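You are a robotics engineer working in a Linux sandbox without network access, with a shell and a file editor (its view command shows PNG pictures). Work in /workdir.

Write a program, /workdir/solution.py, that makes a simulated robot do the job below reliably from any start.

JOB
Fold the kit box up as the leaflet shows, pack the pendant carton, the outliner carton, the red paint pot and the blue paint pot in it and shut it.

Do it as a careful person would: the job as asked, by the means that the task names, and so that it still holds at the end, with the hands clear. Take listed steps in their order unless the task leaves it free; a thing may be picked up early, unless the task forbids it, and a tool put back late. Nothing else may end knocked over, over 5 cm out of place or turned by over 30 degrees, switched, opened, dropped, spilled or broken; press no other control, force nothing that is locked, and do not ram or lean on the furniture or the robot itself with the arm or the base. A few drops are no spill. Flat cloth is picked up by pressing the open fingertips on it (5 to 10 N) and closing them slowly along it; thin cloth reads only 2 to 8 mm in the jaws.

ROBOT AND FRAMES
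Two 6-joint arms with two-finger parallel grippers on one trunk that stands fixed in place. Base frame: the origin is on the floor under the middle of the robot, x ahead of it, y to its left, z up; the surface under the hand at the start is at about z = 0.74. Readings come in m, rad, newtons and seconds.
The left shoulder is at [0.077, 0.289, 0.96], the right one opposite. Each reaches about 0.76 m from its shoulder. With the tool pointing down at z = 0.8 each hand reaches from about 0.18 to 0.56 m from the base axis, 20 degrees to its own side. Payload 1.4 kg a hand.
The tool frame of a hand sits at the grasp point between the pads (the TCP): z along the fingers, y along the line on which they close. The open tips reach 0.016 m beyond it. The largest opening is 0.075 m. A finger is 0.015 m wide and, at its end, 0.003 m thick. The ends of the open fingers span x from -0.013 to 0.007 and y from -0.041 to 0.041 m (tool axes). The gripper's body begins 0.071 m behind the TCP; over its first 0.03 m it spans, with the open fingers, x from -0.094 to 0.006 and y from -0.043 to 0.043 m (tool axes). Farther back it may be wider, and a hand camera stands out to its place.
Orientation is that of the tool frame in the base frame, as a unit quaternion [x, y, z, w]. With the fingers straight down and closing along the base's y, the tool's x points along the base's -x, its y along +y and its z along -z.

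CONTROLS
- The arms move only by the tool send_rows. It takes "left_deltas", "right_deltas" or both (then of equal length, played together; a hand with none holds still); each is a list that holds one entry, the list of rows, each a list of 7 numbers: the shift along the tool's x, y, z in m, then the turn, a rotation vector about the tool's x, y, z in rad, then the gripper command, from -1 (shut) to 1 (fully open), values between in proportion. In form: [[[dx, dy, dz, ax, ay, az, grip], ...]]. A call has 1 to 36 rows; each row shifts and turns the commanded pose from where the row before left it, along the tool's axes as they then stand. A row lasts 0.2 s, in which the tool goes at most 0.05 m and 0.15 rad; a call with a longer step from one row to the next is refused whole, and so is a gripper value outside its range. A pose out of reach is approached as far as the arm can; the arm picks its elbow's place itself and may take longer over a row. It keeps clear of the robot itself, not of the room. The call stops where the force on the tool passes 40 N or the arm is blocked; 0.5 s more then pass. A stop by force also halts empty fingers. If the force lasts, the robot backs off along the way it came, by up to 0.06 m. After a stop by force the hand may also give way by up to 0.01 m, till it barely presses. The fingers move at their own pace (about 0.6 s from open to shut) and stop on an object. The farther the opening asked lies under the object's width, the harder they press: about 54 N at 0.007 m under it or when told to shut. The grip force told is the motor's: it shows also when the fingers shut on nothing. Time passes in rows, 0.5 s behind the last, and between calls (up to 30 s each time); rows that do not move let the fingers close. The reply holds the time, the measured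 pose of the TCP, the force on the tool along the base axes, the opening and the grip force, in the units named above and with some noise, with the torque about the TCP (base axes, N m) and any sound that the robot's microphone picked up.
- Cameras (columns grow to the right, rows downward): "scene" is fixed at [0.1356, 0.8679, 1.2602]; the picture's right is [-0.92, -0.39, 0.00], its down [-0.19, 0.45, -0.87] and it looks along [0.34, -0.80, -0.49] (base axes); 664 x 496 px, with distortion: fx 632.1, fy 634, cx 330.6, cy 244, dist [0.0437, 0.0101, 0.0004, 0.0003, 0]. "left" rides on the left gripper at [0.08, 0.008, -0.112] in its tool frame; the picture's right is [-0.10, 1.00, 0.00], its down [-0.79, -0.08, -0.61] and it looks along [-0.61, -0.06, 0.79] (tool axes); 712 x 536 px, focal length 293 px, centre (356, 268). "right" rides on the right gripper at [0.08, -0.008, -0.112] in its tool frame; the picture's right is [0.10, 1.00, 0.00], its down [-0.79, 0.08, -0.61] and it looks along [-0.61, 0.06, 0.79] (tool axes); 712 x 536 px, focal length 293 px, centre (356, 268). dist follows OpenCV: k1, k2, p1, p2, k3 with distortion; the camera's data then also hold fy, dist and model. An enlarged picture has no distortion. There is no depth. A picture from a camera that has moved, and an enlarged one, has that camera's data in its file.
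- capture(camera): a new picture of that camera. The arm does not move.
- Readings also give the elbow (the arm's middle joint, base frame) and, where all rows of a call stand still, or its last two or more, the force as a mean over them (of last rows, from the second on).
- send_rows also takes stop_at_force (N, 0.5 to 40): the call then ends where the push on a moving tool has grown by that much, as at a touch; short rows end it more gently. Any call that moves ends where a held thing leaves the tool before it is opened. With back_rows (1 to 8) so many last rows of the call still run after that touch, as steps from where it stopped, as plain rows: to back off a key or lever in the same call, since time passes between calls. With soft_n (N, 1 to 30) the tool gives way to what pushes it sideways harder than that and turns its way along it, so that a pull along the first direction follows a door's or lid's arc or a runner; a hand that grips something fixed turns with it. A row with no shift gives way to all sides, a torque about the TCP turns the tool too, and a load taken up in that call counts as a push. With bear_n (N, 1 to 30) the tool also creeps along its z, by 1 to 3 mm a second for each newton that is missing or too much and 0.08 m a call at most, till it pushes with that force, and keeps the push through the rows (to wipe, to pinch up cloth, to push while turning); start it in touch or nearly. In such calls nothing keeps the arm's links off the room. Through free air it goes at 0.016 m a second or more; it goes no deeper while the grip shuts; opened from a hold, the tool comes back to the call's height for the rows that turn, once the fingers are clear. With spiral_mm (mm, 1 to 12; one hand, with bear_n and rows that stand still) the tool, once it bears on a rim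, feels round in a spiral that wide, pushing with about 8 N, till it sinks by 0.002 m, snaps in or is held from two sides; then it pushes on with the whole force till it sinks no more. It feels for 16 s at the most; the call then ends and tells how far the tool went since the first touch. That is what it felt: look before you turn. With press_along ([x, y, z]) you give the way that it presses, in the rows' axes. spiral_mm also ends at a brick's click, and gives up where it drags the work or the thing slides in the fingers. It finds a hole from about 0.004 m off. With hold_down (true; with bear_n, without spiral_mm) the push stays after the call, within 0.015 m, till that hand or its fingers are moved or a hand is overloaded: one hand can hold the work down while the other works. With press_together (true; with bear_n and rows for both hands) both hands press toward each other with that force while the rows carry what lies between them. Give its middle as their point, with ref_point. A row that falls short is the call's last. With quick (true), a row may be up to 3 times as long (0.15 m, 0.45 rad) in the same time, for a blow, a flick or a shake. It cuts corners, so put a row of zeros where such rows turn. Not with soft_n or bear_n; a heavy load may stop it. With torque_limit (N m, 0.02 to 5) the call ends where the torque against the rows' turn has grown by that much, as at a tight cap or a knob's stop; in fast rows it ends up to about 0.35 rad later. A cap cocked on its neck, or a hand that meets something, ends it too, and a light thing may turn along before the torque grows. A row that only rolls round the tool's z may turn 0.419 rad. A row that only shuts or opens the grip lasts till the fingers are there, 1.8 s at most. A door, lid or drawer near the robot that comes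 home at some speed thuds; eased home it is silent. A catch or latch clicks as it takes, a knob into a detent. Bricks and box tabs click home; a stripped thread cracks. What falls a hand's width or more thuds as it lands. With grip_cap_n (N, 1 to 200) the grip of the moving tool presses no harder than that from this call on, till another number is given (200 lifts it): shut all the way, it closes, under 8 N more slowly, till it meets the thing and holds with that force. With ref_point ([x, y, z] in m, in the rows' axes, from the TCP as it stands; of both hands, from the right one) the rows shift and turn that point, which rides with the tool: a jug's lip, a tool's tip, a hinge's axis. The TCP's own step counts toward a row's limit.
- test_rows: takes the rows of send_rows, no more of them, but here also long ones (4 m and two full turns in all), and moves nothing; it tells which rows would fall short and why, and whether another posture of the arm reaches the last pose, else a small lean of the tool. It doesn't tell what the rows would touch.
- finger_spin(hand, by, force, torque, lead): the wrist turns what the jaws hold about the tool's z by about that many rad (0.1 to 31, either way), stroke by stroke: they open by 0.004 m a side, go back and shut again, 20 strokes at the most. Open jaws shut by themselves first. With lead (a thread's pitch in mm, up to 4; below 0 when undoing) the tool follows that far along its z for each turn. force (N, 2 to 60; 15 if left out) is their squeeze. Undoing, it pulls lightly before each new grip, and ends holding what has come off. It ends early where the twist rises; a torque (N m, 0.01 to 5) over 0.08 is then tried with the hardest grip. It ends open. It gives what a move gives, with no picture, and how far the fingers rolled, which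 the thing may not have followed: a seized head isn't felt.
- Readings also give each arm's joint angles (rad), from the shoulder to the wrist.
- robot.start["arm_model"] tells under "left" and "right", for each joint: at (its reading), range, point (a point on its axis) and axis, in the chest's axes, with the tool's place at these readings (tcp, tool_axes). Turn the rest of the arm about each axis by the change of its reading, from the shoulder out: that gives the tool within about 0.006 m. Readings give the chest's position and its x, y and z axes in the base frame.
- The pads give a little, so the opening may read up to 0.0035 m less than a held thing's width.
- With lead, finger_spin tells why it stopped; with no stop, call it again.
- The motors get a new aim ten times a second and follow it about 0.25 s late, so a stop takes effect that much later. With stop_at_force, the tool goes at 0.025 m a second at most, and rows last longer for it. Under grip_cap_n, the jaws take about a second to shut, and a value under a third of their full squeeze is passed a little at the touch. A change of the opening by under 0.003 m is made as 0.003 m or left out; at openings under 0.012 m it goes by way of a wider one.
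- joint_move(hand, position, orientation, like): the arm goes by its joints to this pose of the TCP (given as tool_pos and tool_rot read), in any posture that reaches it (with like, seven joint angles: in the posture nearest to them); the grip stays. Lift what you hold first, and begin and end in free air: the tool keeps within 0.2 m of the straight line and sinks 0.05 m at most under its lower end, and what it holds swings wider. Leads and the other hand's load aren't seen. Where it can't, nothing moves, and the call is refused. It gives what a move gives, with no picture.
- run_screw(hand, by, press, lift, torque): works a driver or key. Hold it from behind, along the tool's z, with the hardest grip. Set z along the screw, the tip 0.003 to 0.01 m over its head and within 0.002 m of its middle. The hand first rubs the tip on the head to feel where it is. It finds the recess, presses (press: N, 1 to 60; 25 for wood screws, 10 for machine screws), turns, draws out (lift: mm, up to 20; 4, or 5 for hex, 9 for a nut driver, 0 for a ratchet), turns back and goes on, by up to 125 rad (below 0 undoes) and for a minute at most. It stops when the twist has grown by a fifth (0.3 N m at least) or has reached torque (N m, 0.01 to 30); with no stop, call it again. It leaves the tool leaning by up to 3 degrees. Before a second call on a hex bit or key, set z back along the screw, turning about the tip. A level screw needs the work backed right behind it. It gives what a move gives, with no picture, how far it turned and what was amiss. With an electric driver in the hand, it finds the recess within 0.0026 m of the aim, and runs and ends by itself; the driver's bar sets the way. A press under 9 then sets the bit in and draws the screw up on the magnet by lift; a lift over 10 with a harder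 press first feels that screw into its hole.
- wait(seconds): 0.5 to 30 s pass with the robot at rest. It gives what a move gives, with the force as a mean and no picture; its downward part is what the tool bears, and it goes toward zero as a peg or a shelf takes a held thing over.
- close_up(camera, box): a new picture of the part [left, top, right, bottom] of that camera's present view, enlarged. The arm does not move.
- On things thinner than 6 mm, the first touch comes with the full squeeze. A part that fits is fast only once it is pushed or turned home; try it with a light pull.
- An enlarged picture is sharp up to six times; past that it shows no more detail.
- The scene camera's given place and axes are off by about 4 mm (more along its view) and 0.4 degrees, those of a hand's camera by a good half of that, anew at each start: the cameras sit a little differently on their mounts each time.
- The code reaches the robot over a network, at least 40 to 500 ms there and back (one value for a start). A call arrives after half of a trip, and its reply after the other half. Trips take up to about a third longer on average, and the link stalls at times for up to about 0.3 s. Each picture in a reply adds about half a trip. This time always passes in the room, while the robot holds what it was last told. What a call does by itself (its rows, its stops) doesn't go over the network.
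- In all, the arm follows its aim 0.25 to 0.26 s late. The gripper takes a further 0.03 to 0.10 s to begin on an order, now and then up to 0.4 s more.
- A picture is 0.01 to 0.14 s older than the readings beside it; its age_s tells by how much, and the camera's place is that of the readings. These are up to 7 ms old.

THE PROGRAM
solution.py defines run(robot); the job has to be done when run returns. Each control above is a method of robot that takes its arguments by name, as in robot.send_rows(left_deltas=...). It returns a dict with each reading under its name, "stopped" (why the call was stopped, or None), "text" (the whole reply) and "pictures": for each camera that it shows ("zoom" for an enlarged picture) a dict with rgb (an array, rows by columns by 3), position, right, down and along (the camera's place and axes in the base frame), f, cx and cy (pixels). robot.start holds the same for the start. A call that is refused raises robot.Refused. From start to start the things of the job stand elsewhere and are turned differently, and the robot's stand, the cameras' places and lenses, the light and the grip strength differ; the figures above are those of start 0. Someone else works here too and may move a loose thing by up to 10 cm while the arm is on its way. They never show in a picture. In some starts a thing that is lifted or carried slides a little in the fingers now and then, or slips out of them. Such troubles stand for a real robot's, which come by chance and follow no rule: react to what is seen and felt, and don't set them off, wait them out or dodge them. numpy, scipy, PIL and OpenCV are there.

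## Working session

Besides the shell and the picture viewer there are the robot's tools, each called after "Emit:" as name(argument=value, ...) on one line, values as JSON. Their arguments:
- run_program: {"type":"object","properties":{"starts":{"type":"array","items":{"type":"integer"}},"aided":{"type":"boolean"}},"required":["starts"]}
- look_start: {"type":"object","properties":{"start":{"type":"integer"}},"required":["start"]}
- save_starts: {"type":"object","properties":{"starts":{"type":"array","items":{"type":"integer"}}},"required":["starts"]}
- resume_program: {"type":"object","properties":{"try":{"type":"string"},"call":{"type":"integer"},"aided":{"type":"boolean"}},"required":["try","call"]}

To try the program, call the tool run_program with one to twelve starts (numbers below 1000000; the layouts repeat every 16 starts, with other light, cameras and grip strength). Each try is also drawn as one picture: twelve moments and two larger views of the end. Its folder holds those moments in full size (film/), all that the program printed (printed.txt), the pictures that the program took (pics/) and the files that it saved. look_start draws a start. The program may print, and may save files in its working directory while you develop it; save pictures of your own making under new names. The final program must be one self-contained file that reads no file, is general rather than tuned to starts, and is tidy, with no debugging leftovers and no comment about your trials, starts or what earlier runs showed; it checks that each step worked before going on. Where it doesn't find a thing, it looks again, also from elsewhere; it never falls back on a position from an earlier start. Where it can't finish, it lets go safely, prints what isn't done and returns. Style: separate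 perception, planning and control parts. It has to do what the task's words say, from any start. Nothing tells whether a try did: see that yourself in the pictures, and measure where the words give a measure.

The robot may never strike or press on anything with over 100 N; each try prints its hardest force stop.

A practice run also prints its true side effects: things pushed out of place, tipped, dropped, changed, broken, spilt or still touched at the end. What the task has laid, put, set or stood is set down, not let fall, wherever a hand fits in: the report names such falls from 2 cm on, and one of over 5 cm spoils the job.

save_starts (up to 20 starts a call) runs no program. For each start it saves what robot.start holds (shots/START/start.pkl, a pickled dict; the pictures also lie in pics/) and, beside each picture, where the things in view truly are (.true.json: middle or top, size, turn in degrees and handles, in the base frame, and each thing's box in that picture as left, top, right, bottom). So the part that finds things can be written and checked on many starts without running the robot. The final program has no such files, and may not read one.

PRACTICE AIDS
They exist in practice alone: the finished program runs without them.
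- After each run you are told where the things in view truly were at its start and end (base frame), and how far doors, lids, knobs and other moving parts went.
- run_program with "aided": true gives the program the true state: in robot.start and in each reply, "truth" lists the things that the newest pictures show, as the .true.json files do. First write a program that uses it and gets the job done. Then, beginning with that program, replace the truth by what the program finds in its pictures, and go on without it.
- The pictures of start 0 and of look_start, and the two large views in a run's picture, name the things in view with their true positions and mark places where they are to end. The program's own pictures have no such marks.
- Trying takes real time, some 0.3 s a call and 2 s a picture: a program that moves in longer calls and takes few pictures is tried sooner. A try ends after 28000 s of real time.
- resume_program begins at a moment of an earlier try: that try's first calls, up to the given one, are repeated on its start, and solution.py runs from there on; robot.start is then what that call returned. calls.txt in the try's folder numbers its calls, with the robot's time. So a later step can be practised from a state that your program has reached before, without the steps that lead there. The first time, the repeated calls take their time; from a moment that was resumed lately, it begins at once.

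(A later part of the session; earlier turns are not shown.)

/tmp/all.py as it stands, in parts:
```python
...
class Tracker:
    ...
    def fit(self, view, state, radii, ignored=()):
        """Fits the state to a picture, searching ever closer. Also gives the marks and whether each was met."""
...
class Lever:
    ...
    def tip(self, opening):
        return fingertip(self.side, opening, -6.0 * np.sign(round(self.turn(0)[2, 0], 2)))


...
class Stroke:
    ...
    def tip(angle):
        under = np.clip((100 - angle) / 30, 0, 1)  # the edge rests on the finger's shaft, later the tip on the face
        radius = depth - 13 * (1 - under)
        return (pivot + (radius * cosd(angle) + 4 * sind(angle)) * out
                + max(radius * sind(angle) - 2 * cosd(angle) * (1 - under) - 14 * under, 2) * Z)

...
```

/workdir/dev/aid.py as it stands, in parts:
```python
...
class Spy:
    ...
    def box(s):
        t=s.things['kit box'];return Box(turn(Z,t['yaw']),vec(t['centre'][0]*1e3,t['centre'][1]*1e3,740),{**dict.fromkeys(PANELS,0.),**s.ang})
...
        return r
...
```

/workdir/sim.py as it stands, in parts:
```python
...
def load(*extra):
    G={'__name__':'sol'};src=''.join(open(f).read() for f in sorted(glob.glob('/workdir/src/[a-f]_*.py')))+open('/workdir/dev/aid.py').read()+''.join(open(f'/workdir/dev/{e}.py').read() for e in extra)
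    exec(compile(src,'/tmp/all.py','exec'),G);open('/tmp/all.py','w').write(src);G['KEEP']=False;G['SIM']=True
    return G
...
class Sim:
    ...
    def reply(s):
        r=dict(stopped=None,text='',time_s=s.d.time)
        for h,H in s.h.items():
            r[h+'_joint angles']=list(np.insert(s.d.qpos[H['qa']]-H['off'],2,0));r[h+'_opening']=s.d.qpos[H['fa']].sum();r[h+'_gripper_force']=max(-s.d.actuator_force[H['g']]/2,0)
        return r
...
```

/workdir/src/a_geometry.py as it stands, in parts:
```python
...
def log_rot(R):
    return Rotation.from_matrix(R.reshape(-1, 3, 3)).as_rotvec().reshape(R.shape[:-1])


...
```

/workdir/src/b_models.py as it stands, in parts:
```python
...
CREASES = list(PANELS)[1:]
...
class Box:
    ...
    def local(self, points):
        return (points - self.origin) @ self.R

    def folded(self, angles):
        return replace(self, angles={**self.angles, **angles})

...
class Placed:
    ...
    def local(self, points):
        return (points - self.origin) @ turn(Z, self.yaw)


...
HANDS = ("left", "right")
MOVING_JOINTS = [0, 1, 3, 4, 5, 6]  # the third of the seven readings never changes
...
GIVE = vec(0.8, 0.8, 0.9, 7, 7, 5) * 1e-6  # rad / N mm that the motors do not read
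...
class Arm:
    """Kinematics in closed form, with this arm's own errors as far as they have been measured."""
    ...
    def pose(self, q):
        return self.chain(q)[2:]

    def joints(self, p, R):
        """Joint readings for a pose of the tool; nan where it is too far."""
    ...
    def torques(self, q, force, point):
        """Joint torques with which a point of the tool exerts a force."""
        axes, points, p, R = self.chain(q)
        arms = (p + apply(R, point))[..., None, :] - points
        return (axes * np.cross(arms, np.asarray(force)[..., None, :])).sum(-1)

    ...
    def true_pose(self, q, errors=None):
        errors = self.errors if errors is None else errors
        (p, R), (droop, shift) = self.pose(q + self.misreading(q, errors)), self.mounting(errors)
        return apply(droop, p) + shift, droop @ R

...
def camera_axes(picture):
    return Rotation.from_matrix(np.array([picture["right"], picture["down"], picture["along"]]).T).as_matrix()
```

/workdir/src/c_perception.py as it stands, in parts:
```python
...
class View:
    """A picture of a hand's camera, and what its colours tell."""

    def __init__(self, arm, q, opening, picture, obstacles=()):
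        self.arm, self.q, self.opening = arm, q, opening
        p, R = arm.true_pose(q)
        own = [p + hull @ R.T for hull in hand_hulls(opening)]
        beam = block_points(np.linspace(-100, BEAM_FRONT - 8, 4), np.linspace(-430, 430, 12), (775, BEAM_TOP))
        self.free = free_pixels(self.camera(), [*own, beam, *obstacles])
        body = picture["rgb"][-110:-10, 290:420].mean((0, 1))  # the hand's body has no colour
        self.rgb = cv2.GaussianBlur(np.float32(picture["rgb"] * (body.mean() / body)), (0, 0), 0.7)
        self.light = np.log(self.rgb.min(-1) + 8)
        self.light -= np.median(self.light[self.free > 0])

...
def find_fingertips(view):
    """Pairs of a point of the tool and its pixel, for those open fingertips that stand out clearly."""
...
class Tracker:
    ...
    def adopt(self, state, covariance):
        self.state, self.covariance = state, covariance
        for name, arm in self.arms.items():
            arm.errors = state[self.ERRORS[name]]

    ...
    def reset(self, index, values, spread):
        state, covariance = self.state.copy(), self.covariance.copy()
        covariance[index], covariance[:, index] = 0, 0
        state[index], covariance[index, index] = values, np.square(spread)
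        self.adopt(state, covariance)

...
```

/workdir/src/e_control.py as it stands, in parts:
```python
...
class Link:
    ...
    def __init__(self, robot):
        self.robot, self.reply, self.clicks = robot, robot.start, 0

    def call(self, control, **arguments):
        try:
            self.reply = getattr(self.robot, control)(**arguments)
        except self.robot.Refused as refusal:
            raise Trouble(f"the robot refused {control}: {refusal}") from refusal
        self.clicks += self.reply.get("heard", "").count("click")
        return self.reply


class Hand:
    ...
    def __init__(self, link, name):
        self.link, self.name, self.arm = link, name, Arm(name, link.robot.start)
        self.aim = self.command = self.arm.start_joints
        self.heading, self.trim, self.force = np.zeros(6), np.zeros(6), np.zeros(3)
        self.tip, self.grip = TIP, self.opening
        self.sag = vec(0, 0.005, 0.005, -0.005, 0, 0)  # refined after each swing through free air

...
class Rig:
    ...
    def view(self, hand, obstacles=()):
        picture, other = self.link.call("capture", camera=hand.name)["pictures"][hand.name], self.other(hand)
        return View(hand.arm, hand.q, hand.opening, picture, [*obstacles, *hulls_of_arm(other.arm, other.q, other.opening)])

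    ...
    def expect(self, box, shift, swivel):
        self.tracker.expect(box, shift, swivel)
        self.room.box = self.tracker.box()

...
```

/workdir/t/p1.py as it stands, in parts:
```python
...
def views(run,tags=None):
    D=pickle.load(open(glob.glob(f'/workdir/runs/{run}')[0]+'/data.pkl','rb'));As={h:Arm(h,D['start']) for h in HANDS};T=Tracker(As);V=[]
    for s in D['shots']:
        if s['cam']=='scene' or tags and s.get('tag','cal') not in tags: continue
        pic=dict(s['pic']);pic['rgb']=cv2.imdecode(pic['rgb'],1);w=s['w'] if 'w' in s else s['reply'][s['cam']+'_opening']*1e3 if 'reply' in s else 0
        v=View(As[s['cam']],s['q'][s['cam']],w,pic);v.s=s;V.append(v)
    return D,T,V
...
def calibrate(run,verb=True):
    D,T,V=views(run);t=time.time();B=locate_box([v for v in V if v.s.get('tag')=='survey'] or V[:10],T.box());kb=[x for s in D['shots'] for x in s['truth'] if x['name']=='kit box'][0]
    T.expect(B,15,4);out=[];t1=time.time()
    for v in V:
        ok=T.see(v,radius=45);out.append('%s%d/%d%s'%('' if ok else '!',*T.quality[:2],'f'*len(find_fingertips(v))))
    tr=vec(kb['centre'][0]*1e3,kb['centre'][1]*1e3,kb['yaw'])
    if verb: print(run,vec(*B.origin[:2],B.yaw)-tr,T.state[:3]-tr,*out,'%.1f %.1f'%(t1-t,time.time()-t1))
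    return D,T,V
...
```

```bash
            job.rig.park(hand)
    except Trouble as trouble:
        print(f"The hands could not be parked: {trouble}.")
P
python3 - <<'P'
s=open('/workdir/src/a_geometry.py').read()
s=s.replace("import itertools\n","import itertools\nimport re\n").replace("import cached_property","import cached_property, partial")
open('/workdir/src/a_geometry.py','w').write(s)
s=open('/workdir/src/d_planning.py').read()
s=s.replace("def plan_ear(arms, room, name, right_side):","def plan_ear(arms, room, name):").replace("if told, the finger then rights it.","after a front ear, the finger rights it.").replace("    if right_side:\n","    if end < 0:\n")
s=s.replace('''@dataclass
class Latching:''','''ROLLED = {"front": 90, "top": 65, "inner": 115, "side+": 89, "side-": 89, "front ear+": 90, "front ear-": 90}
LATCHED = ROLLED | {"top": 80, "inner": 100}


@dataclass
class Latching:''')
s=s.replace('''room.box.folded({"front": 90, "top": 70, "inner": 110, "side+": 89, "side-": 89, "front ear+": 90, "front ear-": 90})''','room.box.folded(ROLLED)')
open('/workdir/src/d_planning.py','w').write(s)
P
cat > dev/aid.py <<'P'


# ---- development harness ----
import pickle,time,traceback
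np.set_printoptions(precision=1,suppress=True,linewidth=200)
NAMES={'right side':'side+','left side':'side-','right front ear':'front ear+','left front ear':'front ear-','right back ear':'back ear+','left back ear':'back ear-','front wall':'front','wall top':'top','inner wall':'inner','back wall':'back','lid':'lid','right lid wing':'wing+','left lid wing':'wing-','lid flap':'flap'}
SHORT=lambda n:''.join(w[0] for w in n.rstrip('+-').split())+n[-1] if n[-1] in '+-' else n
KEEP=True;VERB=set();WATCH=[];UNTIL=None;SIM=False;NOW=['']
I=lambda v:np.round(v).astype(int)
class Spy:
    "counts calls, keeps truth, pictures and the state for resuming"
    def __init__(s,robot,start=None):
        s.r=robot;s.start=start or robot.start;s.Refused=getattr(robot,'Refused',RuntimeError);s.n=0;s.time=0;s.things={};s.ang={};s.shots=[];s.marks={};s.rig=None;s.eat(robot.start);s.log=[];s.k=0
    def eat(s,r):
        s.fresh={}
        for t in r.get('truth',[]):
            s.things[t['name']]=t
            if 'now' in t: s.fresh[NAMES[t['name'][8:]]]=t['now']
        s.ang.update(s.fresh)
    def __getattr__(s,k):
        def f(**kw):
            r=getattr(s.r,k)(**kw);s.n+=1;s.time=r.get('time_s',0) or s.time
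            if r.get('heard'): print('SOUND',s.n,r['heard'])
            if r.get('stopped'): print('STOP',s.n,r['stopped'][:90])
            if k in('capture','close_up'):
                s.eat(r);pic=dict(list(r['pictures'].values())[0]);pic['rgb']=cv2.imencode('.png',pic['rgb'])[1] if KEEP and k=='capture' and pic['rgb'] is not None else None
                s.shots.append(dict(n=s.n,cam=kw['camera'],pic=pic,truth=r.get('truth'),ang=dict(s.ang),fresh=dict(s.fresh),q={h:x.q for h,x in s.rig.hands.items()},ws={h:x.opening for h,x in s.rig.hands.items()},step=NOW[0]))
            return r
        return f
    def box(s):
        t=s.things['kit box'];return Box(turn(Z,t['yaw']),vec(t['centre'][0]*1e3,t['centre'][1]*1e3,740),{**dict.fromkeys(PANELS,0.),**s.ang})
    def mark(s,name):
        g=s.rig;s.marks[name]=dict(n=s.n,task=name,order=s.order,ang=dict(s.ang),things=dict(s.things),room=pickle.dumps(plain(g.room)),tracker=(g.tracker.state,g.tracker.covariance),clicks=g.link.clicks,hands={h:{k:v for k,v in vars(x).items() if k not in('link','arm')} for h,x in g.hands.items()})
    def save(s): pickle.dump(dict(shots=s.shots,marks=s.marks,log=s.log,start={**s.start,'pictures':{c:{k:v for k,v in p.items() if k!='rgb'} for c,p in s.start['pictures'].items()}}),open('data.pkl','wb'))
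def plain(o):
    if hasattr(o,'__dataclass_fields__'): return ('@',type(o).__name__,{k:plain(v) for k,v in vars(o).items()})
    if isinstance(o,dict): return {k:plain(v) for k,v in o.items()}
    return o
def unplain(o):
    if isinstance(o,tuple) and len(o)==3 and isinstance(o[0],str) and o[0]=='@': return globals()[o[1]](**{k:unplain(v) for k,v in o[2].items()})
    if isinstance(o,dict): return {k:unplain(v) for k,v in o.items()}
    return o
def restore(job,S):
    rig=job.rig;SPY.n=S['n'];SPY.ang=S['ang'];SPY.things=S['things'];vars(rig.room).update(vars(unplain(pickle.loads(S['room']))));rig.tracker.adopt(*S['tracker']);rig.link.clicks=S['clicks']
    for h,d in S['hands'].items(): vars(rig.hands[h]).update(d)
def run(robot):
    global SPY
    S=globals().get('STATE');SPY=Spy(robot,S and S['start']);job=Job(SPY);SPY.rig=job.rig;t0=time.time()
    try:
        if S: restore(job,S);job.rig.link.reply=robot.start
        else: job.take_stock();print('table',I(job.room.table.origin[:2]),job.room.table.yaw,*[n[:3]+str(I(i.origin[:2])) for n,i in job.room.items.items()])
        tasks=job.tasks();SPY.order=[w for w,_ in tasks]
        if S: tasks.sort(key=lambda t:S['order'].index(t[0]) if t[0] in S['order'] else SPY.order.index(t[0]));tasks=tasks[[w for w,_ in tasks].index(S['task']):];SPY.order=S['order']
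        for what,action in tasks:
            SPY.mark(what);NOW[0]=what;print(f'== {what} (call {SPY.n}, t {SPY.time:.0f}, real {time.time()-t0:.0f})')
            if what==UNTIL: break
            action()
        else: print('DONE')
    except Trouble as e: print('TROUBLE',e)
    except Exception: print(traceback.format_exc())
    try:
        job.rig.withdraw()
        for h in job.rig.hands.values(): job.rig.park(h)
    except Exception as e: print('parking',e)
    print('end call',SPY.n,'t %.0f'%SPY.time)
    if not SIM: SPY.save();print('\n'*60)
def zoom(P,half=130):
    cam=SPY.start['pictures']['scene'];d=np.array(P)/1e3-cam['position'];z=d@np.array(cam['along'])
    u=cam['f']*(d@np.array(cam['right']))/z+cam['cx'];v=cam['f']*(d@np.array(cam['down']))/z+cam['cy'];r=half/1e3*cam['f']/z
    u=np.clip(u,r,664-r);v=np.clip(v,r*.75,496-r*.75)
    SPY.close_up(camera='scene',box=[float(x) for x in(u-r,v-r*.747,u+r,v+r*.747)])
def hook(owner,name,before=None,after=None):
    g=globals();orig=g[name] if owner is None else getattr(owner,name)
    def f(*a,**k):
        if before: before(*a,**k)
        r=orig(*a,**k)
        if after: after(r,*a,**k)
        return r
    g.__setitem__(name,f) if owner is None else setattr(owner,name,f)
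def desc(R):
    z=-R[:,2];L=exp_rot(np.cross(Z,z)/max(np.linalg.norm(np.cross(Z,z)),1e-9)*np.arccos(np.clip(z[2],-1,1)));Y0=L.T@R@DOWN.T
    return '(%.0f %.0f,%.0f)'%(np.degrees(np.arctan2(Y0[1,0],Y0[0,0])),*np.degrees(np.arcsin(z[:2])))
verb=lambda:any(v in NOW[0] for v in VERB)
def angles(B,names): return ' '.join(f"{SHORT(n)}={B.angles[n]:.0f}"+(f"/{SPY.fresh[n]:.0f}" if n in SPY.fresh else f"/({SPY.ang[n]:.0f})" if n in SPY.ang else '') for n in names)
SHARES=[]
def _see0(T,view,loose=(),radius=24): SPY.shots[-1].setdefault('see',[]).append(dict(before=(T.state,T.covariance),loose=loose,radius=radius)) if SPY.shots else 0
def _see1(r,T,view,*a,**k): SHARES.append('-' if r is None else '%.0f'%(r*100))
hook(Tracker,'see',_see0,_see1)
def _insp(r,rig,box,creases=()):
    B=rig.room.box;e=B.origin[:2]-SPY.box().origin[:2] if 'kit box' in SPY.things and SPY.fresh else ''
    print('  box',I(B.origin[:2]),I(B.yaw),I(e) if len(e) else '',angles(B,[n for n in CREASES if n in creases or abs(B.angles[n]-SPY.fresh.get(n,B.angles[n]))>3]),'|',*SHARES[-9:]);SHARES.clear()
hook(Rig,'inspect',None,_insp)
hook(Rig,'sight',None,lambda r,*a,**k:SHARES.append(SHARES.pop()+'[%.0f]'%np.linalg.norm(r)) if SHARES else 0)
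def _lev(lv,*a): l=lv.lever;print('  lever',l.hand,I(lv.rig.room.box.local(l.foot)[:2]),l.side,l.lean,l.most,'%.2f'%l.score)
hook(Levering,'land',_lev)
def _press(r,lv,roll,*a,**k):
    if verb(): h=lv.hand;SPY.capture(camera=h.name);print(f'    r{roll:.0f} w{h.opening:.1f} f{h.squeeze:.1f}',(h.where(lv.lever.tip(h.opening))-lv.foot)@lv.rig.room.box.R,' '.join('%.0f'%a for n,a in SPY.fresh.items() if n in NOW[0]))
hook(Levering,'press',None,_press)
def _push(pu,*a): p=pu.plan;print('  push',p.hand,'%.2f'%p.score,desc(p.path[1].R),desc(p.path[len(p.path)//2].R),*(['hold',I(pu.box.local(p.holder.p)[:2]),desc(p.holder.R)] if p.holder else []))
hook(Pushing,'hold_down',_push);hook(Pushing,'stop_with',_push)
def _step(r,pu,goal):
    if not verb(): return
    h=pu.hand;B=pu.box;zoom(h.where()-10*Z,120);W=WATCH or [n for n in CREASES if SPY.fresh.get(n,0)>3]
    print('   ',I(B.local(goal.p)),'e',I(B.local(h.where())-B.local(goal.p+pu.shift)),'F',I(h.pushing()@B.R),'sl',I((pu.slid()@B.R)[:2]),I(B.local(SPY.box().origin)[:2]),' '.join(f"{SHORT(n)}={SPY.fresh[n]:.0f}" for n in W if n in SPY.fresh))
hook(Pushing,'step',None,_step)
hook(None,'slide_box',lambda rig,p:print('  slide',p.hand,'%.2f'%p.score,I(rig.room.box.local(p.path[1].p)),'by',I(p.path[-2].p-p.path[1].p)[:2]))
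def _car(c): p=c.plan;print('  carry',p.item.name[:4],p.hand,'%.2f'%p.score,I(p.item.origin[:2]),desc(p.goal(p.item).R),'->',I(p.target.origin),desc(p.goal(p.target).R))
hook(Carrying,'run',_car)
def _item(r,view,item,*a):
    t=SPY.things.get(item.name);print('    seen',r and (I(r.origin-item.origin)[:2],I(r.yaw-item.yaw)),'w%.1f'%view.opening,*(['true',I(np.array(t['centre'])*1e3-item.origin-item.size[2]/2*Z),t['tilt']] if t else []))
hook(None,'measure_item',None,_item)
P
cat > mk.sh <<'P'
#!/bin/bash
# mk.sh 'python overrides' [run task] : build a dev solution.py; with run+task, embed that state for resume_program
cd /workdir; cat src/[a-f]_*.py dev/aid.py > solution.py
python3 - "$2" "$3" >> solution.py <<'E'
import sys,pickle,base64,glob
if sys.argv[1]:
    d=glob.glob(f'/workdir/runs/{sys.argv[1]}*')[0];D=pickle.load(open(d+'/data.pkl','rb'));k=[k for k in D['marks'] if sys.argv[2] in k][0];S={**D['marks'][k],'start':D['start']}
    print("STATE=__import__('pickle').loads(__import__('base64').b64decode(%r))"%base64.b64encode(pickle.dumps(S)))
    print('resume',d.split('/')[-1],k,'call',S['n'],file=sys.stderr)
E
echo "$1" >> solution.py; python3 -c "import ast;ast.parse(open('solution.py').read())"
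P
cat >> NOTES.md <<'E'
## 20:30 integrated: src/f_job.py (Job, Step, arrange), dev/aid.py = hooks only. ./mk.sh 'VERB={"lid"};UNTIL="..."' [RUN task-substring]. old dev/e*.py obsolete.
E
for f in src/[b-d]_*.py; do head -c 2 $f | od -c | head -1; tail -c 3 $f | od -c | head -1; done
```

```text
0000000   #    
0000000  \n  \n  \n
0000000   #    
0000000   n   e  \n
0000000   #    
0000000   )   )  \n
```

```bash
cd /workdir && ./mk.sh ''
```

```text
(no output)
```

Emit:
run_program(starts=[9], aided=true)

```text
start 9: the program ran to its end; ended at 7 s after 3 calls; force stops 0; side effects: none; picture: runs/045_start9/film.png
truly, at the start (base frame, m): kit box middle [0.352, 0.036, 0.741], turned 2.0 degrees; pendant carton middle [0.513, -0.124, 0.75], turned -108.0 degrees; kit box inside top [0.352, 0.038, 0.743], turned 2.0 degrees; outliner carton middle [0.46, -0.248, 0.75], turned 120.0 degrees; red paint pot middle [0.482, -0.34, 0.752], turned 46.0 degrees; blue paint pot middle [0.301, -0.224, 0.752], turned -71.0 degrees; kit box left side middle [0.249, 0.033, 0.741], turned to -0.0 degrees (shut 90.0, open 0.0); kit box left front ear middle [0.252, -0.075, 0.741], turned to -0.0 degrees (shut 90.0, open 0.0); kit box front wall middle [0.355, -0.072, 0.741], turned to -0.0 degrees (shut 90.0, open 0.0); kit box left back ear middle [0.246, 0.14, 0.741], turned to 0.0 degrees (shut 90.0, open 0.0); kit box back wall middle [0.348, 0.144, 0.741], turned to -0.0 degrees (shut 90.0, open 0.0); kit box wall top middle [0.356, -0.102, 0.741], turned to -0.0 degrees (shut 90.0, open 0.0); kit box inner wall middle [0.357, -0.132, 0.741], turned to -0.0 degrees (shut 90.0, open 0.0); kit box right side middle [0.455, 0.039, 0.741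], turned to -0.0 degrees (shut 90.0, open 0.0); kit box right front ear middle [0.458, -0.068, 0.741], turned to -0.0 degrees (shut 90.0, open 0.0); kit box right back ear middle [0.451, 0.147, 0.741], turned to 0.0 degrees (shut 90.0, open 0.0)
truly, at the end (base frame, m): kit box middle [0.352, 0.036, 0.741], turned 2.0 degrees; pendant carton middle [0.513, -0.124, 0.75], turned -108.0 degrees; kit box inside top [0.352, 0.038, 0.743], turned 2.0 degrees; outliner carton middle [0.46, -0.248, 0.75], turned 120.0 degrees; red paint pot middle [0.482, -0.34, 0.752], turned 46.0 degrees; blue paint pot middle [0.301, -0.224, 0.752], turned -71.0 degrees; kit box back wall middle [0.348, 0.144, 0.741], turned to -0.0 degrees (shut 90.0, open 0.0); kit box left back ear middle [0.246, 0.14, 0.741], turned to 0.0 degrees (shut 90.0, open 0.0); kit box left side middle [0.249, 0.033, 0.741], turned to -0.0 degrees (shut 90.0, open 0.0); kit box right back ear middle [0.451, 0.147, 0.741], turned to 0.0 degrees (shut 90.0, open 0.0); kit box lid middle [0.345, 0.247, 0.741], turned to 0.0 degrees (shut 90.0, open 0.0); kit box right side middle [0.455, 0.039, 0.741], turned to -0.0 degrees (shut 90.0, open 0.0); kit box inner wall middle [0.357, -0.132, 0.741], turned to -0.0 degrees (shut 90.0, open 0.0); kit box left lid wing middle [0.253, 0.248, 0.741], turned to 0.0 degrees (shut 90.0, open 0.0); kit box right lid wing middle [0.437, 0.253, 0.741], turned to 0.0 degrees (shut 90.0, open 0.0); kit box front wall middle [0.355, -0.072, 0.741], turned to -0.0 degrees (shut 90.0, open 0.0)
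truly, parts that move: kit box left side turns from 90 (shut) to 0 (open) degrees: -0 at the start, -0 to -0 on the way, -0 at the end; kit box left front ear turns from 90 (shut) to 0 (open) degrees: -0 at the start, -0 to -0 on the way, -0 at the end; kit box front wall turns from 90 (shut) to 0 (open) degrees: -0 at the start, -0 to -0 on the way, -0 at the end; kit box left back ear turns from 90 (shut) to 0 (open) degrees: 0 at the start, 0 to 0 on the way, 0 at the end; kit box back wall turns from 90 (shut) to 0 (open) degrees: -0 at the start, -0 to -0 on the way, -0 at the end; kit box wall top turns from 90 (shut) to 0 (open) degrees: -0 at the start, -0 to -0 on the way, -0 at the end; kit box inner wall turns from 90 (shut) to 0 (open) degrees: -0 at the start, -0 to -0 on the way, -0 at the end; kit box right side turns from 90 (shut) to 0 (open) degrees: -0 at the start, -0 to -0 on the way, -0 at the end
Traceback (most recent call last):
  File "solution.py", line 2454, in run
    else: job.take_stock();print('table',I(job.room.table.origin[:2]),job.room.table.yaw,*[n[:3]+str(I(i.origin[:2])) for n,i in job.room.items.items()])
          ~~~~~~~~~~~~~~^^
  File "solution.py", line 2218, in take_stock
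    views += rig.survey()
             ~~~~~~~~~~^^
  File "solution.py", line 1882, in survey
    views.append(self.view(hand))
                 ~~~~~~~~~^^^^^^
  File "solution.py", line 1863, in view
    return View(hand.arm, hand.q, hand.opening, picture, [*obstacles, *hulls_of_arm(other.arm, other.q, other.opening)])
                          ^^^^^^
  File "solution.py", line 1660, in q
    return np.array(self.link.reply[self.name + "_joint angles"])[MOVING_JOINTS]
                    ~~~~~~~~~~~~~~~^^^^^^^^^^^^^^^^^^^^^^^^^^^^^
KeyError: 'left_joint angles'

parking 'left_joint angles'
end call 3 t 6
```

```bash
cd /workdir/t && python3 - <<'P'
from p1 import *
D,T,V=views('044_start0')
print({k:v for k,v in V[3].s['pic'].items() if k!='rgb'},V[3].s['q'])
np.set_printoptions(precision=2)
for v in V[::2]:
    a=v.arm;pic=v.s['pic'];R=camera_axes(pic)@a.lens_turn.T;q=a.joints(np.array(pic['position'])*1e3-R@a.lens,R);print((q-v.q)*1e3,pic.get('age_s'))
P
```

```text
{'position': array([0.3, 0.2, 1.1]), 'right': array([-0.8,  0.6, -0.1]), 'down': array([0.4, 0.6, 0.7]), 'along': array([ 0.5,  0.5, -0.7]), 'f': 293.3, 'cx': 356.0, 'cy': 268.0, 'age_s': 0.045} {'left': array([-0.1, -0.1,  1.8,  1.3,  1.6,  0.9]), 'right': array([-0.1, -0.1,  2.1,  1.2,  1.6, -0.1])}
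[  1.36  10.75 -13.     4.66  -0.4   -5.34] 0.046
[ 1.8  -3.17  2.46  1.56  0.06  6.2 ] 0.028
[ 1.06 -2.14  5.93 -6.83 -1.5   0.32] 0.045
[  4.07  10.75 -18.2    9.19  -3.25  -1.81] 0.048
[ 0.31 -1.23 -1.21  0.8   0.22  4.74] 0.018
[-2.26  2.69 -3.8  -1.63 -4.98 -0.53] 0.048
[ 2.02 -1.57  0.7  -3.71 -0.42 -2.96] 0.024
```

```bash
cd /workdir/t && ls ../runs | tail -16 | tr '\n' ' '; python3 - <<'P'
from p1 import *
np.set_printoptions(precision=2)
D=pickle.load(open(glob.glob('/workdir/runs/043*')[0]+'/data.pkl','rb'));As={h:Arm(h,D['start']) for h in HANDS}
for s in D['shots'][::4]:
    if 'reply' not in s or s['cam'] not in HANDS: continue
    h=s['cam'];a=As[h];r=s['reply'];q=np.array(r[h+'_joint angles'])[MOVING_JOINTS];p,R=a.pose(q);Rr=Rotation.from_quat(r[h+'_tool_rot']).as_matrix();pic=s['pic']
    Rp=camera_axes(pic)@a.lens_turn.T;pp=np.array(pic['position'])*1e3-Rp@a.lens
    print('fk-read',p-np.array(r[h+'_tool_pos'])*1e3,log_rot(R@Rr.T)*1e3,'pic-read',pp-np.array(r[h+'_tool_pos'])*1e3,log_rot(Rp@Rr.T)*1e3)
np.set_printoptions(precision=6);print(pic['position'],pic['right'])
P
```

```text
042_start2 042_start9 043_start18 043_start2 043_start25 044_start0 044_start1 044_start10 044_start11 044_start14 044_start15 044_start3 044_start4 044_start6 044_start8 045_start9 fk-read [0.06 0.05 0.18] [ 0.37 -0.22  0.95] pic-read [ 1.71 -0.33 -0.55] [-1.26 -4.8  -0.63]
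fk-read [ 0.33  0.35 -0.28] [ 0.02 -1.53  0.24] pic-read [-0.59  0.34 -0.14] [ 0.08 -1.18 -0.51]
fk-read [-0.11  0.36  0.09] [ 1.64 -0.49  0.1 ] pic-read [-0.99  0.77 -0.1 ] [ 1.04 -0.74 -0.22]
fk-read [-0.65  0.37 -0.39] [ 1.63  2.04 -0.33] pic-read [ 1.42 -0.88  0.04] [-3.18 -4.47  0.04]
fk-read [ 0.49 -0.16  0.32] [-2.59 -0.97  1.43] pic-read [ 1.36  0.24 -0.16] [-0.97 -0.66 -0.06]
fk-read [ 0.22  0.08 -0.2 ] [ 1.41 -1.68  1.14] pic-read [ 3.15  0.04 -0.19] [-1.84 -6.18 -0.07]
fk-read [-0.82 -0.16 -0.55] [ 0.09  1.78 -0.34] pic-read [-1.32  1.4  -0.21] [-0.51 -0.11 -0.13]
fk-read [ 0.61 -0.36  0.61] [ 0.01 -2.89  0.09] pic-read [-0.51  0.71  0.27] [-0.99 -3.99  5.  ]
fk-read [-0.13  0.06 -0.36] [ 1.56 -0.68 -1.33] pic-read [-1.1   1.24 -0.02] [ 1.14 -1.24 -0.63]
fk-read [ 0.28  0.04 -0.17] [-0.24  0.14 -1.22] pic-read [-0.21 -0.01 -0.04] [-0.22  0.72 -2.85]
fk-read [ 0.1  -0.55  0.36] [-1.81 -1.73 -1.69] pic-read [-0.44  0.22  0.14] [-2.56 -5.11 -5.28]
fk-read [-0.25  0.26 -0.25] [-0.85  2.   -0.84] pic-read [-0.67  0.53 -0.03] [-0.99  0.63 -1.33]
fk-read [ 0.32 -0.68  0.02] [-2.65 -1.08  0.6 ] pic-read [-0.63  2.32 -0.33] [-1.44 -0.47 -0.  ]
fk-read [0.26 0.38 0.24] [ 1.   -0.16  0.44] pic-read [0.76 0.07 0.18] [0.13 1.27 0.39]
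fk-read [ 0.02 -0.26 -0.05] [ 0.14 -1.02  0.31] pic-read [ 1.03  0.48 -0.03] [ 3.51 -2.8  -0.18]
fk-read [-0.13  0.25 -0.33] [ 1.45 -0.35 -1.09] pic-read [1.69 0.41 0.08] [ 2.61 -4.42 -1.5 ]
fk-read [0.05 0.21 0.23] [-0.69 -1.02 -1.02] pic-read [-0.52  0.83  0.24] [-1.4  -0.43 -1.29]
fk-read [-0.08  0.03  0.03] [ 0.47 -1.   -0.24] pic-read [1.32 0.05 0.57] [-0.92 -1.23  0.12]
fk-read [0.34 0.34 0.09] [-1.45  0.07 -1.09] pic-read [ 0.89  0.56 -0.47] [-1.86  0.57 -0.38]
fk-read [-0.19 -0.28 -0.06] [-1.66 -0.58  0.62] pic-read [ 1.04  0.44 -0.51] [-1.38 -2.63  3.98]
fk-read [-0.11 -0.01 -0.25] [ 0.68  0.93 -0.12] pic-read [1.   0.5  0.33] [ 0.36  0.12 -0.46]
fk-read [ 0.3   0.18 -0.1 ] [-0.5  -1.41  0.44] pic-read [1.2  0.31 0.14] [-0.57 -1.37  0.11]
fk-read [ 0.07 -0.02 -0.01] [ 0.98  0.14 -2.01] pic-read [-0.28 -0.35  0.14] [-1.27  1.89 -5.51]
fk-read [-0.13  0.12  0.05] [-0.22 -0.62  0.03] pic-read [0.21 0.26 0.26] [-0.24 -0.98 -0.03]
fk-read [0.11 0.24 0.16] [-0.17  1.21  0.42] pic-read [1.1  0.2  0.04] [-0.37  0.88  0.33]
fk-read [-0.11  0.04 -0.37] [-0.65  1.7   1.38] pic-read [ 1.06  1.   -0.11] [-0.54  0.85  5.32]
fk-read [-0.27 -0.08 -0.26] [-2.01  1.75  1.03] pic-read [1.47 1.06 0.12] [-0.71 -0.12 -0.68]
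[ 0.4051 -0.0953  0.8498] [-0.7092 -0.7047  0.021 ]
```

```bash
cd /workdir && python3 - <<'P'
s=open('src/c_perception.py').read()
s=s.replace('''    def __init__(self, arm, q, opening, picture, obstacles=()):
        self.arm, self.q, self.opening = arm, q, opening
        p, R = arm.true_pose(q)
''','''    def __init__(self, arm, opening, picture, obstacles=()):
        R = camera_axes(picture) @ arm.lens_turn.T
        self.arm, self.opening, self.q = arm, opening, arm.joints(np.array(picture["position"]) * 1e3 - R @ arm.lens, R)
        p, R = arm.true_pose(self.q)
''')
open('src/c_perception.py','w').write(s)
s=open('src/e_control.py').read()
s=s.replace("View(hand.arm, hand.q, hand.opening,","View(hand.arm, hand.opening,")
s=s.replace("self.robot, self.reply, self.clicks = robot, robot.start, 0","self.robot, self.readings, self.clicks = robot, dict(robot.start), 0")
s=s.replace('''            self.reply = getattr(self.robot, control)(**arguments)''','''            reply = getattr(self.robot, control)(**arguments)''')
s=s.replace('''        self.clicks += self.reply.get("heard", "").count("click")
        return self.reply''','''        self.readings.update(reply)
        self.clicks += reply.get("heard", "").count("click")
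        return reply''')
s=s.replace("self.link.reply[","self.link.readings[")
open('src/e_control.py','w').write(s)
s=open('dev/aid.py').read()
s=s.replace("job.rig.link.reply=robot.start","job.rig.link.readings.update(S['readings']);job.rig.link.readings.update(robot.start)").replace("clicks=g.link.clicks,","clicks=g.link.clicks,readings={k:v for k,v in g.link.readings.items() if k[:4] in('left','righ')},")
open('dev/aid.py','w').write(s)
s=open('t/p1.py').read()
s=s.replace("v=View(As[s['cam']],s['q'][s['cam']],w,pic)","v=View(As[s['cam']],s['ws'][s['cam']] if 'ws' in s else w,pic)").replace("if s['cam']=='scene' or","if s['cam']=='scene' or s['pic']['rgb'] is None or")
s=s.replace("""out.append('%s%d/%d%s'%('' if ok else '!',*T.quality[:2],'f'*len(find_fingertips(v))))""","out.append('%.2f'%(ok or 0))")
open('t/p1.py','w').write(s)
P
cd t && python3 p1.py 2>&1 | grep start | cut -c1-170; cd ..; ./mk.sh ''
```

```text
    D,T,V=calibrate(f'044_start{s}');print('     ',*[(np.degrees(a.errors[:6]),a.errors[12:15],a.errors[16:19]) for a in T.arms.values()])
```

Emit:
run_program(starts=[9], aided=true)

```text
start 9: the program ran to its end; ended at 439 s after 199 calls; force stops 1, the hardest at 40 N; side effects: kit box is still touched; picture: runs/046_start9/film.png
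truly, at the start (base frame, m): kit box middle [0.352, 0.036, 0.741], turned 2.0 degrees; pendant carton middle [0.513, -0.124, 0.75], turned -108.0 degrees; kit box inside top [0.352, 0.038, 0.743], turned 2.0 degrees; outliner carton middle [0.46, -0.248, 0.75], turned 120.0 degrees; red paint pot middle [0.482, -0.34, 0.752], turned 46.0 degrees; blue paint pot middle [0.301, -0.224, 0.752], turned -71.0 degrees; kit box left side middle [0.249, 0.033, 0.741], turned to -0.0 degrees (shut 90.0, open 0.0); kit box left front ear middle [0.252, -0.075, 0.741], turned to -0.0 degrees (shut 90.0, open 0.0); kit box front wall middle [0.355, -0.072, 0.741], turned to -0.0 degrees (shut 90.0, open 0.0); kit box left back ear middle [0.246, 0.14, 0.741], turned to 0.0 degrees (shut 90.0, open 0.0); kit box back wall middle [0.348, 0.144, 0.741], turned to -0.0 degrees (shut 90.0, open 0.0); kit box wall top middle [0.356, -0.102, 0.741], turned to -0.0 degrees (shut 90.0, open 0.0); kit box inner wall middle [0.357, -0.132, 0.741], turned to -0.0 degrees (shut 90.0, open 0.0); kit box right side middle [0.455, 0.039, 0.741], turned to -0.0 degrees (shut 90.0, open 0.0); kit box right front ear middle [0.458, -0.068, 0.741], turned to -0.0 degrees (shut 90.0, open 0.0); kit box right back ear middle [0.451, 0.147, 0.741], turned to 0.0 degrees (shut 90.0, open 0.0)
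truly, at the end (base frame, m): kit box middle [0.396, 0.039, 0.741], turned -12.0 degrees; pendant carton middle [0.513, -0.124, 0.75], turned -108.0 degrees; kit box inside top [0.396, 0.04, 0.743], turned -12.0 degrees; outliner carton middle [0.46, -0.248, 0.75], turned 120.0 degrees; red paint pot middle [0.482, -0.34, 0.752], turned 46.0 degrees; blue paint pot middle [0.301, -0.224, 0.752], turned -71.0 degrees; kit box left side middle [0.3, 0.058, 0.757], turned to 36.0 degrees (shut 90.0, open 0.0); kit box left front ear middle [0.278, -0.047, 0.757], turned to 0.4 degrees (shut 90.0, open 0.0); kit box left back ear middle [0.322, 0.164, 0.757], turned to 0.3 degrees (shut 90.0, open 0.0); kit box front wall middle [0.374, -0.068, 0.742], turned to 0.3 degrees (shut 90.0, open 0.0); kit box wall top middle [0.368, -0.097, 0.742], turned to -0.1 degrees (shut 90.0, open 0.0); kit box back wall middle [0.418, 0.145, 0.742], turned to 0.0 degrees (shut 90.0, open 0.0); kit box right side middle [0.475, 0.022, 0.768], turned to 81.0 degrees (shut 90.0, open 0.0); kit box inner wall middle [0.362, -0.126, 0.742], turned to -0.1 degrees (shut 90.0, open 0.0); kit box right front ear middle [0.453, -0.083, 0.768], turned to -0.4 degrees (shut 90.0, open 0.0); kit box right back ear middle [0.497, 0.128, 0.768], turned to -0.4 degrees (shut 90.0, open 0.0)
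truly, parts that move: kit box left side turns from 90 (shut) to 0 (open) degrees: -0 at the start, -0 to 68.9 on the way, 36 at the end; kit box left front ear turns from 90 (shut) to 0 (open) degrees: -0 at the start, -0 to 0.4 on the way, 0.4 at the end; kit box front wall turns from 90 (shut) to 0 (open) degrees: -0 at the start, -0 to 1 on the way, 0.3 at the end; kit box left back ear turns from 90 (shut) to 0 (open) degrees: 0 at the start, 0 to 0.3 on the way, 0.3 at the end; kit box back wall turns from 90 (shut) to 0 (open) degrees: -0 at the start, -0.1 to 0.6 on the way, 0 at the end; kit box wall top turns from 90 (shut) to 0 (open) degrees: -0 at the start, -0.1 to -0 on the way, -0.1 at the end; kit box inner wall turns from 90 (shut) to 0 (open) degrees: -0 at the start, -0.1 to -0 on the way, -0.1 at the end; kit box right side turns from 90 (shut) to 0 (open) degrees: -0 at the start, -0 to 137.7 on the way, 81 at the end
table [ 235 -475] 0 pen[ 515 -126] out[ 458 -249] red[ 482 -339] blu[ 305 -222]
== lifting the side+ (call 32, t 64, real 37)
  lever left [66 50] -1 10 30 0.94
  box [352  35] 2 [-1 -1] s+=-1/0 | 97 97 96 95 98 96 85[0] 96 99
  lever left [65 50] -1 10 30 0.94
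  box [348  33] 2 [ 0 -1] s+=8/8 | 85[1] 95 97
  lever left [66 50] -1 10 30 0.96
  box [346  30] 4 [ 0 -1] s+=31/29 | 87[1] 95 93
  lever left [65 25] -1 10 36 0.98
  box [342  30] 4 [ 0 -1] s+=40/38 | 96[0] 95 95
== folding the side+ (call 125, t 273, real 153)
  lever left [50 25] -1 10 42 1.23
  box [342  29] 4 [ 1 -2] s+=82/82 | 91[0] 94 89
== lifting the side- (call 147, t 326, real 183)
  slide left 0.90 [81  0 32] by [ 43 -12]
  box [389  39] -12 [ 3 -2] s+=83/81 | 92[1] 99 93
  lever right [-66   0] -1 -20 42 1.06
  box [389  37] -12 [ 0 -2] s-=30/30 | 97[2] 97 98
  lever right [-66 -25] -1 -10 36 1.16
STOP 197 stopped in row 4 (right hand): the force on the tool passed its limit at 40 N (the reading
Trying again: the right arm did not get through: stopped in row 4 (right hand): the force on the tool passed its limit at 40 N (the readings are from after the stop); the commanded pose is now the measured one
TROUBLE the right hand cannot reach where it has to go
parking the right hand cannot reach where it has to go
end call 199 t 439
```

```bash
cd /workdir
python3 - <<'P'
s=open('/workdir/dev/aid.py').read()
a=s.index('def _press');b=s.index("hook(Levering,'press'")
s=s[:a]+'''def true_tool(rig,h,names=()):
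    "tool pose in the box frame, from a picture"
    T=rig.tracker;keep=T.state,T.covariance;v=rig.view(h);B=T.box().folded({n:SPY.fresh[n] for n in names if n in SPY.fresh});T.expect(B,5,2)
    T.reset(T.ERRORS[h.name][Arm.LOCAL],GIVE*-h.arm.torques(h.q,h.force,h.tip),.02);st,_,met=T.fit(v,T.state,(24,16,10,6,4,3));p,R=h.arm.true_pose(v.q,st[T.ERRORS[h.name]]);B=T.box(st);T.adopt(*keep)
    return B.local(p),B.R.T@R,B,met.mean() if len(met) else 0
def _press(r,lv,roll,*a,**k):
    if not verb(): return
    h=lv.hand;l=lv.lever;names=[n for n in CREASES if n in NOW[0]];p,R,B,m=true_tool(lv.rig,h,names);w=h.opening;out=lv.rig.room.box.R.T@l.out
    a,b=p+R@l.tip(w),p+R@(l.tip(w)*(1,-1,1));f=lv.rig.room.box.local(l.foot);Rr=h.arm.true_pose(h.q-GIVE*h.arm.torques(h.q,h.force,h.tip))[1]
    print(f'    r{roll:.0f} read {np.degrees(np.arcsin(-l.side*Rr[2,1])):.1f} true {np.degrees(np.arcsin(-l.side*R[2,1])):.1f} w{w:.1f} f{h.squeeze:.1f} anchor out {(a-f)@out:.1f} z {a[2]:.1f} free out {(b-f)@out:.1f} z {b[2]:.1f} slid {(B.origin-lv.rig.room.box.origin)@l.out:.0f} F',I(h.link.readings[h.name+'_contact_force']),'%.0f%%'%(100*m),*['%.0f'%SPY.fresh.get(n,-99) for n in names])
'''+s[b:]
s=s.replace("if what==UNTIL: break","if UNTIL and UNTIL in what: break")
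open('/workdir/dev/aid.py','w').write(s)
P
./mk.sh 'VERB={"lifting"};UNTIL="folding"'
```

```text
(no output)
```

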